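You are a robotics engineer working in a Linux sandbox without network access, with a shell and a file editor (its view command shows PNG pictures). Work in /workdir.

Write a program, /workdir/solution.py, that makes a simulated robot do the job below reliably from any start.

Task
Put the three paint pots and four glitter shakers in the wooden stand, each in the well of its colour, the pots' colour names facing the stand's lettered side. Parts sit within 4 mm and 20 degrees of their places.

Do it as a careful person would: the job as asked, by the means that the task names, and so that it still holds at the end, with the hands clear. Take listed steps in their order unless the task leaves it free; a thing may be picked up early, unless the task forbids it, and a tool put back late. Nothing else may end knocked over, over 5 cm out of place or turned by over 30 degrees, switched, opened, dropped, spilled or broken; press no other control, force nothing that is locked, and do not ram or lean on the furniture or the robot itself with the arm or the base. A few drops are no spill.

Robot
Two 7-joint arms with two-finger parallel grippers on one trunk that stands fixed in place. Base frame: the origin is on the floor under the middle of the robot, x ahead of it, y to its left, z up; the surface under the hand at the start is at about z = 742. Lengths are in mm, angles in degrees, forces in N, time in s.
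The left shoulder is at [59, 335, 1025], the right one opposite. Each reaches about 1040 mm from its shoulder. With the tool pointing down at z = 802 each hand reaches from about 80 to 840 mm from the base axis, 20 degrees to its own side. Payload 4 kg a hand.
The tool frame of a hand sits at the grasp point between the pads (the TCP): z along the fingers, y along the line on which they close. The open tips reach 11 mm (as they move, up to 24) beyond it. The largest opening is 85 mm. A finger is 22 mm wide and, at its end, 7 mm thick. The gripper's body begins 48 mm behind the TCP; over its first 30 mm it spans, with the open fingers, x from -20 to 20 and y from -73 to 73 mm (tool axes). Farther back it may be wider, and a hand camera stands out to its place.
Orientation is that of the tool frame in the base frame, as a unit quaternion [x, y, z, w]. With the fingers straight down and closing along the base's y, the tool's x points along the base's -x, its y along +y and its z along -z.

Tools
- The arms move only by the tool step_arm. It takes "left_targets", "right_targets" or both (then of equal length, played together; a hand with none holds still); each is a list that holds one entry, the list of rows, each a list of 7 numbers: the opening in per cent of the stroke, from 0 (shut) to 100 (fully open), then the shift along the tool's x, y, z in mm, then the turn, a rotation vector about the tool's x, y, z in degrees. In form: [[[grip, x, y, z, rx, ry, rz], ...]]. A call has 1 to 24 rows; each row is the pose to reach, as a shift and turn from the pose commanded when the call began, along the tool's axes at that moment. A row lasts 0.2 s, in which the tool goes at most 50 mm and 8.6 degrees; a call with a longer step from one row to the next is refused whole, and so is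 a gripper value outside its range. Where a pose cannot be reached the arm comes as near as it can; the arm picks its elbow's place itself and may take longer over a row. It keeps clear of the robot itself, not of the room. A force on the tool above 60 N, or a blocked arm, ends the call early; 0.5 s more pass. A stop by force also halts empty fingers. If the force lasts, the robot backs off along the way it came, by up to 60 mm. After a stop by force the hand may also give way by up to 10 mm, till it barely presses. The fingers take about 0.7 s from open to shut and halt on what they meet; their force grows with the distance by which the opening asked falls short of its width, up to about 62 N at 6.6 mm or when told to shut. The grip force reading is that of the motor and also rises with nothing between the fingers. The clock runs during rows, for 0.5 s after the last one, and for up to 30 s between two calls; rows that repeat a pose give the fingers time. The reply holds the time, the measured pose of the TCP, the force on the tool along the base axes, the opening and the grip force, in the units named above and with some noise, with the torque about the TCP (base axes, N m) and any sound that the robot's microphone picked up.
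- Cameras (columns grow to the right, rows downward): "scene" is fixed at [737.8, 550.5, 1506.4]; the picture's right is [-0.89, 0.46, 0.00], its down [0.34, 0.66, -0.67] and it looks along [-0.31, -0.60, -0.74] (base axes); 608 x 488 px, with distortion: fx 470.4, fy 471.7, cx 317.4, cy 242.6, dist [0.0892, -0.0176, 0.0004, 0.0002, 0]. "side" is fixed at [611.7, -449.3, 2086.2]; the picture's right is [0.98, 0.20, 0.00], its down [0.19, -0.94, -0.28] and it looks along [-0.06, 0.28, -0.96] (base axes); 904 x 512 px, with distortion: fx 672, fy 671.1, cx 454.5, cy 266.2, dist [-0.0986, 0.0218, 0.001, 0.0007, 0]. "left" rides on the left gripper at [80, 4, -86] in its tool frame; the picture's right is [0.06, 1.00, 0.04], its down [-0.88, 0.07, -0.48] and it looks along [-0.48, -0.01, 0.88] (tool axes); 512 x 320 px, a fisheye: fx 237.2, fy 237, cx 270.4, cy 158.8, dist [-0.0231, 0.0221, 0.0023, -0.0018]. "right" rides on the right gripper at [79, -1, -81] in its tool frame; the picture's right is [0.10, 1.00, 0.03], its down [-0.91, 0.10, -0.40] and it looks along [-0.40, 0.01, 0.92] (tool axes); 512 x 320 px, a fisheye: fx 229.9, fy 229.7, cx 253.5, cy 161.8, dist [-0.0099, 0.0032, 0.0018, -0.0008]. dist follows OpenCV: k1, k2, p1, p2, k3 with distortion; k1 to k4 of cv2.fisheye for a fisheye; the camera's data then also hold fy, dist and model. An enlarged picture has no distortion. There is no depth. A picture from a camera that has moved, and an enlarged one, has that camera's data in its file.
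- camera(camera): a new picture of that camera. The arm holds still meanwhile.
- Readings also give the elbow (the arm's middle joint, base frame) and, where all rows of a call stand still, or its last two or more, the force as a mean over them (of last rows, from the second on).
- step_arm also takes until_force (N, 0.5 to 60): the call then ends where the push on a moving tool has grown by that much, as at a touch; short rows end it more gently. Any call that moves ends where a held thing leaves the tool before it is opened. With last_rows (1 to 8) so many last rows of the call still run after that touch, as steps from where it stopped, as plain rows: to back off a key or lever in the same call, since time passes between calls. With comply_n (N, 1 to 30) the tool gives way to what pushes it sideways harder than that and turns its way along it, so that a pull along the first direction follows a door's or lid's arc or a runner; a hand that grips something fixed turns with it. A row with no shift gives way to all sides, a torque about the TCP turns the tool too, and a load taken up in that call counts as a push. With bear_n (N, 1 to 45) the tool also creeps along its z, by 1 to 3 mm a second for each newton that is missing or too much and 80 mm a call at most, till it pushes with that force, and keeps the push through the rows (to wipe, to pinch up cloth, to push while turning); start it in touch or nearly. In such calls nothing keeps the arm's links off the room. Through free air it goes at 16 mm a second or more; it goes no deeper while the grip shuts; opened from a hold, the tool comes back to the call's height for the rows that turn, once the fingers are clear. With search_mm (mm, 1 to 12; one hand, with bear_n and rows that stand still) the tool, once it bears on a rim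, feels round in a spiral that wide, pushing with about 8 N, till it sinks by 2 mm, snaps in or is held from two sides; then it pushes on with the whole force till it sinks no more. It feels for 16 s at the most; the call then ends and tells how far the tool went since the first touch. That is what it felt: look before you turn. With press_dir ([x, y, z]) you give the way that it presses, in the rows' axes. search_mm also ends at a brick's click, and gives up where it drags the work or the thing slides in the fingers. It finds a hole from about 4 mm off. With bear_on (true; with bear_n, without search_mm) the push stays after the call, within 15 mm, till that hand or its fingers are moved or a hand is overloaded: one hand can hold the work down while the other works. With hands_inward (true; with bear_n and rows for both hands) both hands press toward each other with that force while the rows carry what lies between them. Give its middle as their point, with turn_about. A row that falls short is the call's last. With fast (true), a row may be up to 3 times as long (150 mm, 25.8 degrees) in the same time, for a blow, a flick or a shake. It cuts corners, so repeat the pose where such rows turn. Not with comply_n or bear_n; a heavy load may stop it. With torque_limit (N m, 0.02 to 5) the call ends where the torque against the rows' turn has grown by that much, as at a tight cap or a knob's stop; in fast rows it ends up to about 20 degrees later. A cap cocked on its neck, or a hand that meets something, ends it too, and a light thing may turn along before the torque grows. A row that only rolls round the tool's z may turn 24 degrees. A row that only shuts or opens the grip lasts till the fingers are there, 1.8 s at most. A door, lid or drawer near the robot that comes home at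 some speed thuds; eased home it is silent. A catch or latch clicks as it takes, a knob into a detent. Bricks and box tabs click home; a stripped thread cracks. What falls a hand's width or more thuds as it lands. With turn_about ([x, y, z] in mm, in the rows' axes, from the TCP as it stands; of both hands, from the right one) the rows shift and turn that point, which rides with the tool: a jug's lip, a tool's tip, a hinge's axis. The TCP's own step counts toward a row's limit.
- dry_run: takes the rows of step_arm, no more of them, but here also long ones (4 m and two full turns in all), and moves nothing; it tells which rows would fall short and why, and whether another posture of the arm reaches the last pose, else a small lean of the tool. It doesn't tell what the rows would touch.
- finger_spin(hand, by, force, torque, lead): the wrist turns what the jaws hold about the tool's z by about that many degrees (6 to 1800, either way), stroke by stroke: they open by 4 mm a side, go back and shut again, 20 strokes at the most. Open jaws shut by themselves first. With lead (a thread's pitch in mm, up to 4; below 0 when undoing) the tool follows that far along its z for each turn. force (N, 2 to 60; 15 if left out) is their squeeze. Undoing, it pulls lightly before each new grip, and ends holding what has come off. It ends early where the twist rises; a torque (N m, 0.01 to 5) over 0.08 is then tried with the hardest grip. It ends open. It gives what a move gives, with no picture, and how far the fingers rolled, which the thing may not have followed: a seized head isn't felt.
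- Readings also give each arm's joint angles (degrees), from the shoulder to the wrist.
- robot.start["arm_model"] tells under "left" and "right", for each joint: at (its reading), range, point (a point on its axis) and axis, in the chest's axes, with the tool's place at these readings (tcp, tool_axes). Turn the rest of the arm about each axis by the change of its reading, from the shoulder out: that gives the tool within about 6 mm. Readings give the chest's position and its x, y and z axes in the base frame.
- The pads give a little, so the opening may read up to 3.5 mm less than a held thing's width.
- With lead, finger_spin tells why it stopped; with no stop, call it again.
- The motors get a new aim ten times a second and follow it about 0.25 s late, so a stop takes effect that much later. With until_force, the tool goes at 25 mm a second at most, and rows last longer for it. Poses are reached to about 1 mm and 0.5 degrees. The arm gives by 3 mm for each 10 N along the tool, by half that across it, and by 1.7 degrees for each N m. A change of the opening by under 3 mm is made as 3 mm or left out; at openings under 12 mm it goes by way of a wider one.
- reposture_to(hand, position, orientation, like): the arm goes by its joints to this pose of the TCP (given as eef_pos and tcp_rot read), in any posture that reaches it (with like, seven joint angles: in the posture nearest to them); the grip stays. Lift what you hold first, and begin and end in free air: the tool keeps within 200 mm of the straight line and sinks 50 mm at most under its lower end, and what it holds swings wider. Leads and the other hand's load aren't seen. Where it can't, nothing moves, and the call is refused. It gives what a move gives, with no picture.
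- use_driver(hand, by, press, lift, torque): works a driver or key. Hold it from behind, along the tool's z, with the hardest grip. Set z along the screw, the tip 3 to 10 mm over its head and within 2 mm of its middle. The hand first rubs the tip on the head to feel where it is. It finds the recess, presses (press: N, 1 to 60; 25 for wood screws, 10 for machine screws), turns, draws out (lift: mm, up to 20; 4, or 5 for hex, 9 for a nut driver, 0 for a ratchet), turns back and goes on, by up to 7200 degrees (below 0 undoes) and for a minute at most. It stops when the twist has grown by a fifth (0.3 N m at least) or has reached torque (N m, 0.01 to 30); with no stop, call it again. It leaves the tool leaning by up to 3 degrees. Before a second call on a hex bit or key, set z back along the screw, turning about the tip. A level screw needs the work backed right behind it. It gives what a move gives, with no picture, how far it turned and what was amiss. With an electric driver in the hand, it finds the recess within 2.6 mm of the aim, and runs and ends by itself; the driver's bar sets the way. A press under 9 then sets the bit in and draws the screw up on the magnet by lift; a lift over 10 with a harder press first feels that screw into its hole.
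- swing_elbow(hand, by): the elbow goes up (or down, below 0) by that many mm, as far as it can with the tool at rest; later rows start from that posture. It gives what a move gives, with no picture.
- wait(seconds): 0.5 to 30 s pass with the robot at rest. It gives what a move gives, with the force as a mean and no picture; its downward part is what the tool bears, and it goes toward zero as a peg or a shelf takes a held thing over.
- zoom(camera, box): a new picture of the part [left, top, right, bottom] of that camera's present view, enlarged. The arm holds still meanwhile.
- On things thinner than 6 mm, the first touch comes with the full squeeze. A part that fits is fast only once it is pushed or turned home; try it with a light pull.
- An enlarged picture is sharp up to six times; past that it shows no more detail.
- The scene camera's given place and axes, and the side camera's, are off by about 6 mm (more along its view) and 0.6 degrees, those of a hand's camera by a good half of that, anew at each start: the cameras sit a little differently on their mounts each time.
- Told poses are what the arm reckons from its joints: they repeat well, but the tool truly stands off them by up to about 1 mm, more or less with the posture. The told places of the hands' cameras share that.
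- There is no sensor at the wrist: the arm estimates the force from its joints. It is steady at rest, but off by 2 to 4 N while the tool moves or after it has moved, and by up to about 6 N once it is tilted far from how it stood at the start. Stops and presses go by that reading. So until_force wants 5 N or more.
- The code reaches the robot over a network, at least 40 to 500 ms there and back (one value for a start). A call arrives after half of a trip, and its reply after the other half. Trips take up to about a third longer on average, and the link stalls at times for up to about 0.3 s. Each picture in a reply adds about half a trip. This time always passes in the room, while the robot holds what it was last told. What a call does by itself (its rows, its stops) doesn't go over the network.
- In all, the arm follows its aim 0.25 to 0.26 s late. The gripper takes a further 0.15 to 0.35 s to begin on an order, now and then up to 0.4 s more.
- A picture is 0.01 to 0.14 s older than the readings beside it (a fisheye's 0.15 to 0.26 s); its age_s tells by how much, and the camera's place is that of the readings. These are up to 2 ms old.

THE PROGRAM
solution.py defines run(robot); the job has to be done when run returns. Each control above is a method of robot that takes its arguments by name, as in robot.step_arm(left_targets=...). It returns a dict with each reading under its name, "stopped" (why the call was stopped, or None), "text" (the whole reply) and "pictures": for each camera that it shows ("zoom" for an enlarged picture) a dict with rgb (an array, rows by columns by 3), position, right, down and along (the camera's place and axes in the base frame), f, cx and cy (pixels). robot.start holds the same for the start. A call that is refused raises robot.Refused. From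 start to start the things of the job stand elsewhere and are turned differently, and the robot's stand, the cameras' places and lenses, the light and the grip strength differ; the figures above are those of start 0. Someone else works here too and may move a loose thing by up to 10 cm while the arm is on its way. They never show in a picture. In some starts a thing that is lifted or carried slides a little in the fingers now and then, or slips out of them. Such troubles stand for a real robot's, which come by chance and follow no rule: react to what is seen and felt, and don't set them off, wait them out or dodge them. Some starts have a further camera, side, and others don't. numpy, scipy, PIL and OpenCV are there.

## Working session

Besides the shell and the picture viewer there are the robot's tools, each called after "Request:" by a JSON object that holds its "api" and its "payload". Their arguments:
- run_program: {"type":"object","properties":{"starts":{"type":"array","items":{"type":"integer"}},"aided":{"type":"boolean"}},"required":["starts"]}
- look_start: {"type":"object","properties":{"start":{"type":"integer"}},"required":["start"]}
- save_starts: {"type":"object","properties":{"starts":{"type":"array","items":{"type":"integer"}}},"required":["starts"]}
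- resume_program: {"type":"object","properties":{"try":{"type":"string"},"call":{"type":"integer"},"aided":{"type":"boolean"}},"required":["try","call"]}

Start 0 reads:
time_s: 0.0
left_eef_pos: [436.0, 146.5, 1048.2]
left_tcp_rot: [0.0, 1.0, 0.0, 0.0]
left_force: [0.0, 0.0, 0.0]
left_ft_torque: [0.0, 0.0, 0.0]
left_width: 85.2
left_grasp_force: 0.1
left_joint angles: [-9.1, 22.7, -51.1, 86.6, 17.8, 79.2, 136.9]
left_elbow: [215.0, 362.9, 1415.0]
right_eef_pos: [486.0, -243.6, 1027.0]
right_tcp_rot: [0.002, 1.0, 0.0, 0.0]
right_force: [0.0, 0.0, 0.0]
right_ft_torque: [0.0, 0.0, 0.0]
right_width: 85.2
right_grasp_force: 0.2
right_joint angles: [-28.6, 32.1, -65.9, 86.4, 29.5, 80.6, 141.0]
right_elbow: [247.0, -443.0, 1384.1]
chest position: [-0.0, -0.0, 1024.9]
chest axes: [[1.0, -0.0004, 0.0], [0.0004, 1.0, 0.0], [0.0, 0.0, 1.0]]
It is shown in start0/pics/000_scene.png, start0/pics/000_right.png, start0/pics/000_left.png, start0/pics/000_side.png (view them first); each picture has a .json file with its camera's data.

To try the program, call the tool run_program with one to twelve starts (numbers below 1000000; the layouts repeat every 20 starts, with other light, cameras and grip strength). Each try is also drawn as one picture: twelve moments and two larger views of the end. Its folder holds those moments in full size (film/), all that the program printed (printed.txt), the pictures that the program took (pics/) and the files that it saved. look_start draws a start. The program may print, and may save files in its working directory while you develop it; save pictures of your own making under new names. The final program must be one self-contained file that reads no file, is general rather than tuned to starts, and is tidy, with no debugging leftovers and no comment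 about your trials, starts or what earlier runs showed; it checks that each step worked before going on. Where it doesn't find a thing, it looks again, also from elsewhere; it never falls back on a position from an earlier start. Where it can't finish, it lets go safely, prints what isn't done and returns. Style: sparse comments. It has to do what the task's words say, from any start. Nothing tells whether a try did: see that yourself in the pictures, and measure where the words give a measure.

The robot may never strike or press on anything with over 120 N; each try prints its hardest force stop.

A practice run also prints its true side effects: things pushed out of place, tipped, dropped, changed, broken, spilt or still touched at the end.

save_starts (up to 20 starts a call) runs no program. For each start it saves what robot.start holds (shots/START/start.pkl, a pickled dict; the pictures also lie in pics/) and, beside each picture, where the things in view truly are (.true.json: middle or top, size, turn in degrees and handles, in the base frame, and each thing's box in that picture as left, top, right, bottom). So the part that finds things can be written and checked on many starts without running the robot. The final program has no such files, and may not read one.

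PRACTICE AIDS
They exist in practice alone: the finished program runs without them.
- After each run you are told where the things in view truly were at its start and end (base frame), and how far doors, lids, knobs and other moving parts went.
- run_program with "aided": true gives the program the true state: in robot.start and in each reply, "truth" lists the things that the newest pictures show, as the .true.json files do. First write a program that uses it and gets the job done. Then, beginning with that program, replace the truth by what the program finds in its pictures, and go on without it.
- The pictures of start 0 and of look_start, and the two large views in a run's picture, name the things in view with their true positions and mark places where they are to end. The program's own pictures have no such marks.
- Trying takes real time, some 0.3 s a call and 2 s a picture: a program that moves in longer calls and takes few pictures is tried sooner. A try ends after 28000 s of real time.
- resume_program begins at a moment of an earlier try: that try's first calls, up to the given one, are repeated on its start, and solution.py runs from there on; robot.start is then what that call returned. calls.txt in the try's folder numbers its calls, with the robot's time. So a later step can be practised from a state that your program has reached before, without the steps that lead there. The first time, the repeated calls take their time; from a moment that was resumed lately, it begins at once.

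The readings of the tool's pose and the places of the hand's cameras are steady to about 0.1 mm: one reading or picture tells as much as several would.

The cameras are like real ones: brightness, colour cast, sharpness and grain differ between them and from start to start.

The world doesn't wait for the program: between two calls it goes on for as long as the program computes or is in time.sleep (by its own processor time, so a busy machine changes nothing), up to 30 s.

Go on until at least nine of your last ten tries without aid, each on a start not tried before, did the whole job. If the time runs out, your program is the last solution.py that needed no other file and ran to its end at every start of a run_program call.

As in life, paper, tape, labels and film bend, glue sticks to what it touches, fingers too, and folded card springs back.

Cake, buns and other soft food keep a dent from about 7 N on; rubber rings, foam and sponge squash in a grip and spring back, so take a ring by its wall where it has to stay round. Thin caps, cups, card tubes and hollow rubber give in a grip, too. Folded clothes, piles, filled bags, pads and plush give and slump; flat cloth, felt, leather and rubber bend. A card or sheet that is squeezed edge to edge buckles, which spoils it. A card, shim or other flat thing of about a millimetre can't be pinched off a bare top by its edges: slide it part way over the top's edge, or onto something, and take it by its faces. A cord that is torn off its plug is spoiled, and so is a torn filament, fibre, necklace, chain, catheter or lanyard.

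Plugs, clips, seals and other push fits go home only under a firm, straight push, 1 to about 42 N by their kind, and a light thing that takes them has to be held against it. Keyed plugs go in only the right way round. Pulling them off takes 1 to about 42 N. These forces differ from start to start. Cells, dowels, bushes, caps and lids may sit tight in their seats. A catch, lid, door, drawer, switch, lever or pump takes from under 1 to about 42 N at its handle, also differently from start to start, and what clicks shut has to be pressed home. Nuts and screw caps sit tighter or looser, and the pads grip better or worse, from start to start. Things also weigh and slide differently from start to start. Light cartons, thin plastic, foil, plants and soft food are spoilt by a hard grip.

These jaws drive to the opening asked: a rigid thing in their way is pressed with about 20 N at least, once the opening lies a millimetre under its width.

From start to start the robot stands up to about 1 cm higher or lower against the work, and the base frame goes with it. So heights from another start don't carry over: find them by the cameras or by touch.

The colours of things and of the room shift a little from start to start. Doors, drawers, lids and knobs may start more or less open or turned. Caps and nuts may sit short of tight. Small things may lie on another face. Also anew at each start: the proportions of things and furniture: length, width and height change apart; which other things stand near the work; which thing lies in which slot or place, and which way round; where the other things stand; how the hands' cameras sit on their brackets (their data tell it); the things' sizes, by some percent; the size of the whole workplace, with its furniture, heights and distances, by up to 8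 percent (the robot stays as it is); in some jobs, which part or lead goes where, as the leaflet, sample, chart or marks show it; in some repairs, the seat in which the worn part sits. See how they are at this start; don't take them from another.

```bash
cd /workdir && ls -laR . | head -50 && cat start0/pics/*.json && nproc && free -g && python3 -c "import cv2, scipy, numpy; print(cv2.__version__, scipy.__version__, numpy.__version__)"; python3 --version; pip list 2>/dev/null
```

```text
.:
total 16
drwxr-xr-x  4 agent agent 4096 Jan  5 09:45 .
drwxr-xr-x 22 root  root  4096 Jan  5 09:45 ..
drwxr-xr-x  2 agent agent 4096 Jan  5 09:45 pics
drwxr-xr-x  3 agent agent 4096 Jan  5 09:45 start0

./pics:
total 8
drwxr-xr-x 2 agent agent 4096 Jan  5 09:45 .
drwxr-xr-x 4 agent agent 4096 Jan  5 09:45 ..

./start0:
total 12
drwxr-xr-x 3 agent agent 4096 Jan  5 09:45 .
drwxr-xr-x 4 agent agent 4096 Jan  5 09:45 ..
drwxr-xr-x 2 agent agent 4096 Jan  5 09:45 pics

./start0/pics:
total 1604
drwxr-xr-x 2 agent agent   4096 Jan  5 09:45 .
drwxr-xr-x 3 agent agent   4096 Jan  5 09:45 ..
-rw-r--r-- 1 agent agent    275 Jan  1  1970 000_left.json
-rw-r--r-- 1 agent agent 267661 Jan  1  1970 000_left.png
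-rw-r--r-- 1 agent agent    274 Jan  1  1970 000_right.json
-rw-r--r-- 1 agent agent 294942 Jan  1  1970 000_right.png
-rw-r--r-- 1 agent agent    272 Jan  1  1970 000_scene.json
-rw-r--r-- 1 agent agent 434848 Jan  1  1970 000_scene.png
-rw-r--r-- 1 agent agent    273 Jan  1  1970 000_side.json
-rw-r--r-- 1 agent agent 608735 Jan  1  1970 000_side.png
{"position": [355.4, 151.9, 1133.7], "right": [-0.0583, 0.9973, -0.0454], "down": [0.8766, 0.0728, 0.4757], "along": [0.4777, -0.0121, -0.8785], "f": 237.2, "cx": 270.4, "cy": 158.8, "fy": 237.0, "dist": [-0.0231, 0.0221, 0.0023, -0.0018], "model": "fisheye", "age_s": 0.221}{"position": [407.8, -244.7, 1108.2], "right": [-0.0912, 0.9954, -0.0261], "down": [0.9117, 0.094, 0.3999], "along": [0.4005, 0.0127, -0.9162], "f": 229.9, "cx": 253.5, "cy": 161.8, "fy": 229.7, "dist": [-0.0099, 0.0032, 0.0018, -0.0008], "model": "fisheye", "age_s": 0.177}{"position": [737.8, 550.5, 1506.4], "right": [-0.8876, 0.4606, 0.0], "down": [0.3413, 0.6578, -0.6715], "along": [-0.3093, -0.596, -0.741], "f": 470.4, "cx": 317.4, "cy": 242.6, "fy": 471.7, "dist": [0.0892, -0.0176, 0.0004, 0.0002, 0], "model": "radial", "age_s": 0.058}{"position": [611.7, -449.3, 2086.2], "right": [0.9806, 0.1958, 0.0], "down": [0.1878, -0.9403, -0.2837], "along": [-0.0556, 0.2782, -0.9589], "f": 672.0, "cx": 454.5, "cy": 266.2, "fy": 671.1, "dist": [-0.0986, 0.0218, 0.001, 0.0007, 0], "model": "radial", "age_s": 0.077}2
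               total        used        free      shared  buff/cache   available
Mem:               3           0           3           0           0           3
Swap:              0           0           0
4.12.0 1.16.1 2.3.5
Python 3.13.15
```

View /workdir/start0/pics/000_scene.png

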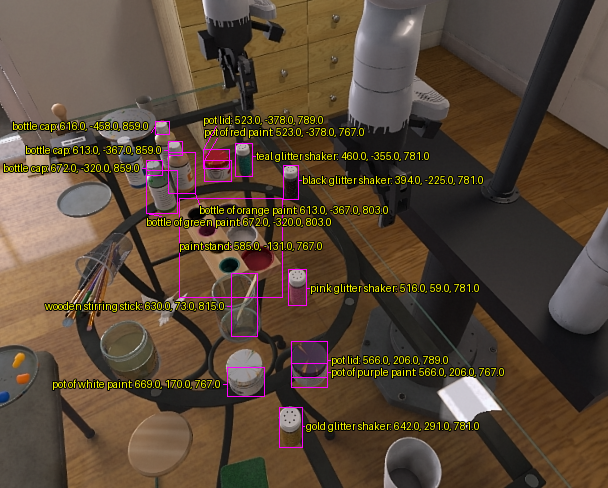

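View /workdir/start0/pics/000_right.png

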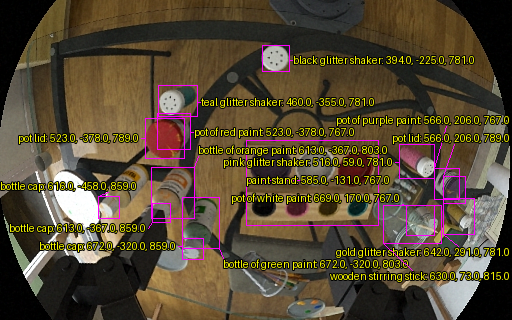

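View /workdir/start0/pics/000_left.png

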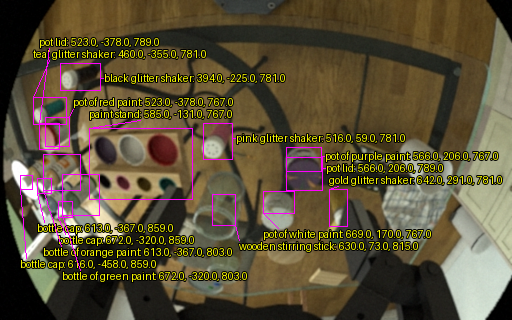

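View /workdir/start0/pics/000_side.png

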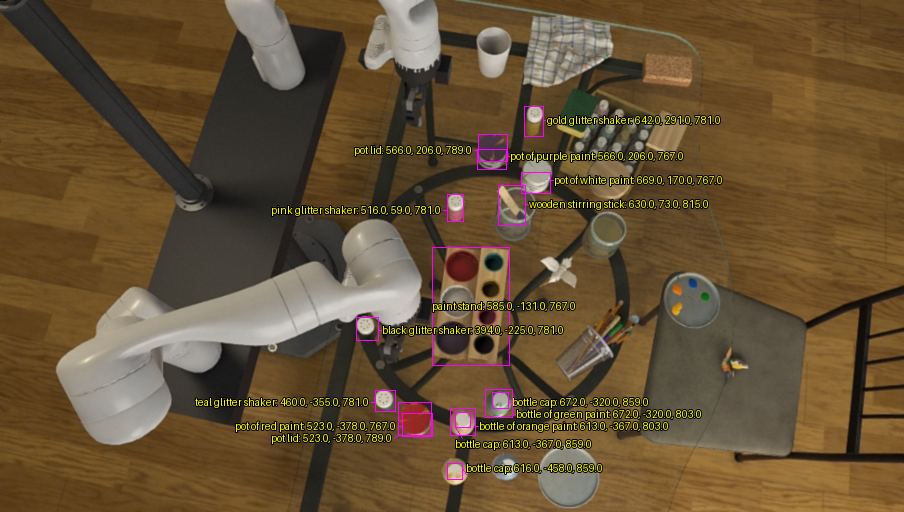

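Request:
{"api": "save_starts", "payload": {"starts": [0,1,2,3,4,5,6,7,8,9,10,11,12,13,14,15,16,17,18,19]}}

```text
shots/0: start.pkl, pics/000_scene.true.json, pics/000_right.true.json, pics/000_left.true.json, pics/000_side.true.json
shots/1: start.pkl, pics/000_scene.true.json, pics/000_right.true.json, pics/000_left.true.json, pics/000_side.true.json
shots/2: start.pkl, pics/000_scene.true.json, pics/000_right.true.json, pics/000_left.true.json, pics/000_side.true.json
shots/3: start.pkl, pics/000_scene.true.json, pics/000_right.true.json, pics/000_left.true.json, pics/000_side.true.json
shots/4: start.pkl, pics/000_scene.true.json, pics/000_right.true.json, pics/000_left.true.json, pics/000_side.true.json
shots/5: start.pkl, pics/000_scene.true.json, pics/000_right.true.json, pics/000_left.true.json, pics/000_side.true.json
shots/6: start.pkl, pics/000_scene.true.json, pics/000_right.true.json, pics/000_left.true.json, pics/000_side.true.json
shots/7: start.pkl, pics/000_scene.true.json, pics/000_right.true.json, pics/000_left.true.json, pics/000_side.true.json
shots/8: start.pkl, pics/000_scene.true.json, pics/000_right.true.json, pics/000_left.true.json, pics/000_side.true.json
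shots/9: start.pkl, pics/000_scene.true.json, pics/000_right.true.json, pics/000_left.true.json, pics/000_side.true.json
shots/10: start.pkl, pics/000_scene.true.json, pics/000_right.true.json, pics/000_left.true.json, pics/000_side.true.json
shots/11: start.pkl, pics/000_scene.true.json, pics/000_right.true.json, pics/000_left.true.json, pics/000_side.true.json
shots/12: start.pkl, pics/000_scene.true.json, pics/000_right.true.json, pics/000_left.true.json, pics/000_side.true.json
shots/13: start.pkl, pics/000_scene.true.json, pics/000_right.true.json, pics/000_left.true.json, pics/000_side.true.json
shots/14: start.pkl, pics/000_scene.true.json, pics/000_right.true.json, pics/000_left.true.json, pics/000_side.true.json
shots/15: start.pkl, pics/000_scene.true.json, pics/000_right.true.json, pics/000_left.true.json, pics/000_side.true.json
shots/16: start.pkl, pics/000_scene.true.json, pics/000_right.true.json, pics/000_left.true.json, pics/000_side.true.json
shots/17: start.pkl, pics/000_scene.true.json, pics/000_right.true.json, pics/000_left.true.json, pics/000_side.true.json
shots/18: start.pkl, pics/000_scene.true.json, pics/000_right.true.json, pics/000_left.true.json, pics/000_side.true.json
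shots/19: start.pkl, pics/000_scene.true.json, pics/000_right.true.json, pics/000_left.true.json, pics/000_side.true.json
```

```bash
cd /workdir && ls shots/0 shots/0/pics && cat shots/0/pics/000_side.true.json && python3 -c "
import pickle
d=pickle.load(open('shots/0/start.pkl','rb'))
for k,v in d.items():
    if k=='pictures':
        for c,p in v.items():
            print(c,{kk:(vv.shape if hasattr(vv,'shape') else vv) for kk,vv in p.items()})
    else: print(k,repr(v))
"
```

```text
shots/0:
pics
start.pkl

shots/0/pics:
000_left.json
000_left.png
000_left.true.json
000_right.json
000_right.png
000_right.true.json
000_scene.json
000_scene.png
000_scene.true.json
000_side.json
000_side.png
000_side.true.json
{"time_s": 0.0, "things": [{"name": "paint stand", "centre": [585.0, -131.0, 767.0], "size": [228.0, 126.0, 50.0], "yaw": -86.0, "tilt": 0, "foot_top_z": [742.0, 792.0], "box": [432, 247, 509, 365]}, {"name": "pot of red paint", "centre": [523.0, -378.0, 767.0], "size": [60.0, 60.0, 50.0], "yaw": -89.0, "tilt": 0, "foot_top_z": [742.0, 792.0], "box": [402, 413, 432, 436]}, {"name": "pot of white paint", "centre": [669.0, 170.0, 767.0], "size": [60.0, 60.0, 50.0], "yaw": -4.0, "tilt": 0, "foot_top_z": [742.0, 792.0], "box": [521, 172, 550, 193]}, {"name": "pot of purple paint", "centre": [566.0, 206.0, 767.0], "size": [60.0, 60.0, 50.0], "yaw": -50.0, "tilt": 0, "foot_top_z": [742.0, 792.0], "box": [477, 149, 506, 169]}, {"name": "teal glitter shaker", "centre": [460.0, -355.0, 781.0], "size": [32.0, 32.0, 78.0], "yaw": -29.0, "tilt": 0, "foot_top_z": [742.0, 820.0], "box": [375, 390, 395, 411]}, {"name": "gold glitter shaker", "centre": [642.0, 291.0, 781.0], "size": [32.0, 32.0, 78.0], "yaw": -91.0, "tilt": 0, "foot_top_z": [742.0, 820.0], "box": [524, 106, 543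, 136]}, {"name": "pink glitter shaker", "centre": [516.0, 59.0, 781.0], "size": [32.0, 32.0, 78.0], "yaw": 14.0, "tilt": 0, "foot_top_z": [742.0, 820.0], "box": [447, 194, 463, 221]}, {"name": "black glitter shaker", "centre": [394.0, -225.0, 781.0], "size": [32.0, 32.0, 78.0], "yaw": -136.0, "tilt": 0, "foot_top_z": [742.0, 820.0], "box": [356, 317, 378, 340]}, {"name": "bottle cap", "centre": [613.0, -367.0, 859.0], "size": [27.0, 27.0, 19.0], "yaw": -99.0, "tilt": 0, "foot_top_z": [849.0, 868.0], "box": [455, 412, 470, 427]}, {"name": "bottle cap", "centre": [672.0, -320.0, 859.0], "size": [27.0, 27.0, 19.0], "yaw": -43.0, "tilt": 0, "foot_top_z": [849.0, 868.0], "box": [492, 392, 508, 408]}, {"name": "pot lid", "centre": [523.0, -378.0, 789.0], "size": [60.0, 60.0, 12.0], "yaw": -89.0, "tilt": 0, "foot_top_z": [783.0, 795.0], "box": [398, 402, 431, 435]}, {"name": "bottle of orange paint", "centre": [613.0, -367.0, 803.0], "size": [46.0, 46.0, 123.0], "yaw": -99.0, "tilt": 0, "foot_top_z": [742.0, 865.0], "box": [450, 408, 475, 435]}, {"name": "pot lid", "centre": [566.0, 206.0, 789.0], "size": [60.0, 60.0, 12.0], "yaw": -50.0, "tilt": 0, "foot_top_z": [783.0, 795.0], "box": [478, 134, 507, 161]}, {"name": "bottle cap", "centre": [616.0, -458.0, 859.0], "size": [27.0, 27.0, 19.0], "yaw": -91.0, "tilt": 0, "foot_top_z": [849.0, 868.0], "box": [447, 463, 462, 479]}, {"name": "bottle of green paint", "centre": [672.0, -320.0, 803.0], "size": [46.0, 46.0, 123.0], "yaw": -43.0, "tilt": 0, "foot_top_z": [742.0, 865.0], "box": [485, 389, 512, 417]}, {"name": "wooden stirring stick", "centre": [630.0, 73.0, 815.0], "size": [149.0, 17.0, 2.0], "yaw": -6.0, "tilt": 67, "foot_top_z": [746.0, 885.0], "box": [498, 185, 525, 225]}]}stopped None
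text 'time_s: 0.0\nleft_eef_pos: [436.0, 146.5, 1048.2]\nleft_tcp_rot: [0.0, 1.0, 0.0, 0.0]\nleft_force: [0.0, 0.0, 0.0]\nleft_ft_torque: [0.0, 0.0, 0.0]\nleft_width: 85.2\nleft_grasp_force: 0.1\nleft_joint angles: [-9.1, 22.7, -51.1, 86.6, 17.8, 79.2, 136.9]\nleft_elbow: [215.0, 362.9, 1415.0]\nright_eef_pos: [486.0, -243.6, 1027.0]\nright_tcp_rot: [0.002, 1.0, 0.0, 0.0]\nright_force: [0.0, 0.0, 0.0]\nright_ft_torque: [0.0, 0.0, 0.0]\nright_width: 85.2\nright_grasp_force: 0.2\nright_joint angles: [-28.6, 32.1, -65.9, 86.4, 29.5, 80.6, 141.0]\nright_elbow: [247.0, -443.0, 1384.1]\nchest position: [-0.0, -0.0, 1024.9]\nchest axes: [[1.0, -0.0004, 0.0], [0.0004, 1.0, 0.0], [0.0, 0.0, 1.0]]'
time_s 0.0
left_eef_pos [436.0, 146.5, 1048.2]
left_tcp_rot [0.0, 1.0, 0.0, 0.0]
left_force [0.0, 0.0, 0.0]
left_ft_torque [0.0, 0.0, 0.0]
left_width 85.2
left_grasp_force 0.1
left_joint angles [-9.1, 22.7, -51.1, 86.6, 17.8, 79.2, 136.9]
left_elbow [215.0, 362.9, 1415.0]
right_eef_pos [486.0, -243.6, 1027.0]
right_tcp_rot [0.002, 1.0, 0.0, 0.0]
right_force [0.0, 0.0, 0.0]
right_ft_torque [0.0, 0.0, 0.0]
right_width 85.2
right_grasp_force 0.2
right_joint angles [-28.6, 32.1, -65.9, 86.4, 29.5, 80.6, 141.0]
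right_elbow [247.0, -443.0, 1384.1]
chest position [-0.0, -0.0, 1024.9]
chest axes [[1.0, -0.0004, 0.0], [0.0004, 1.0, 0.0], [0.0, 0.0, 1.0]]
scene {'position': (3,), 'right': (3,), 'down': (3,), 'along': (3,), 'f': 470.4, 'cx': 317.4, 'cy': 242.6, 'fy': 471.7, 'dist': (5,), 'model': 'radial', 'age_s': 0.058, 'rgb': (488, 608, 3)}
right {'position': (3,), 'right': (3,), 'down': (3,), 'along': (3,), 'f': 229.9, 'cx': 253.5, 'cy': 161.8, 'fy': 229.7, 'dist': (4,), 'model': 'fisheye', 'age_s': 0.177, 'rgb': (320, 512, 3)}
left {'position': (3,), 'right': (3,), 'down': (3,), 'along': (3,), 'f': 237.2, 'cx': 270.4, 'cy': 158.8, 'fy': 237.0, 'dist': (4,), 'model': 'fisheye', 'age_s': 0.221, 'rgb': (320, 512, 3)}
side {'position': (3,), 'right': (3,), 'down': (3,), 'along': (3,), 'f': 672.0, 'cx': 454.5, 'cy': 266.2, 'fy': 671.1, 'dist': (5,), 'model': 'radial', 'age_s': 0.077, 'rgb': (512, 904, 3)}
arm_model {'left': {'at': [-9.13, 22.74, -51.08, 86.61, 17.8, 79.19, 136.85], 'range': [[-175.0, 175.0], [-126.0, 126.0], [-175.0, 175.0], [2.0, 145.0], [-175.0, 175.0], [-117.0, 117.0], [-175.0, 175.0]], 'point': [[60.0, 330.0, -128.4], [59.1, 335.3, 0.0], [138.4, 354.5, 194.0], [214.9, 362.7, 390.0], [360.4, 218.1, 352.7], [436.2, 146.9, 332.8], [436.0, 146.7, 165.4]], 'axis': [[0.0, 0.0, -1.0], [-0.1586, 0.9873, 0.0], [0.3817, 0.0613, 0.9222], [0.6087, 0.7341, -0.3008], [0.7169, -0.6714, -0.1879], [0.6835, 0.7299, -0.0006], [-0.0006, -0.0002, -1.0]], 'slides': [False, False, False, False, False, False, False], 'tcp': [435.9, 146.7, 23.3], 'tool_axes': [[-1.0, -0.0005, 0.0006], [-0.0005, 1.0, -0.0002], [-0.0006, -0.0002, -1.0]]}, 'right': {'at': [-28.62, 32.07, -65.9, 86.36, 29.46, 80.64, 140.98], 'range': [[-175.0, 175.0], [-126.0, 126.0], [-175.0, 175.0], [2.0, 145.0], [-175.0,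 175.0], [-117.0, 117.0], [-175.0, 175.0]], 'point': [[60.0, -330.0, -128.4], [57.4, -334.7, 0.0], [152.4, -393.8, 178.3], [247.4, -442.7, 359.6], [404.6, -309.2, 328.9], [486.0, -243.6, 311.6], [486.0, -243.5, 144.2]], 'axis': [[0.0, 0.0, 1.0], [0.479, 0.8778, 0.0], [-0.4661, 0.2543, -0.8474], [-0.4835, 0.7289, 0.4847], [-0.7691, -0.6182, 0.1625], [-0.6266, 0.7794, -0.0006], [-0.0005, 0.0004, 1.0]], 'slides': [False, False, False, False, False, False, False], 'tcp': [486.0, -243.5, 2.1], 'tool_axes': [[-1.0, 0.0038, -0.0005], [0.0038, 1.0, -0.0004], [0.0005, -0.0004, -1.0]]}}
```

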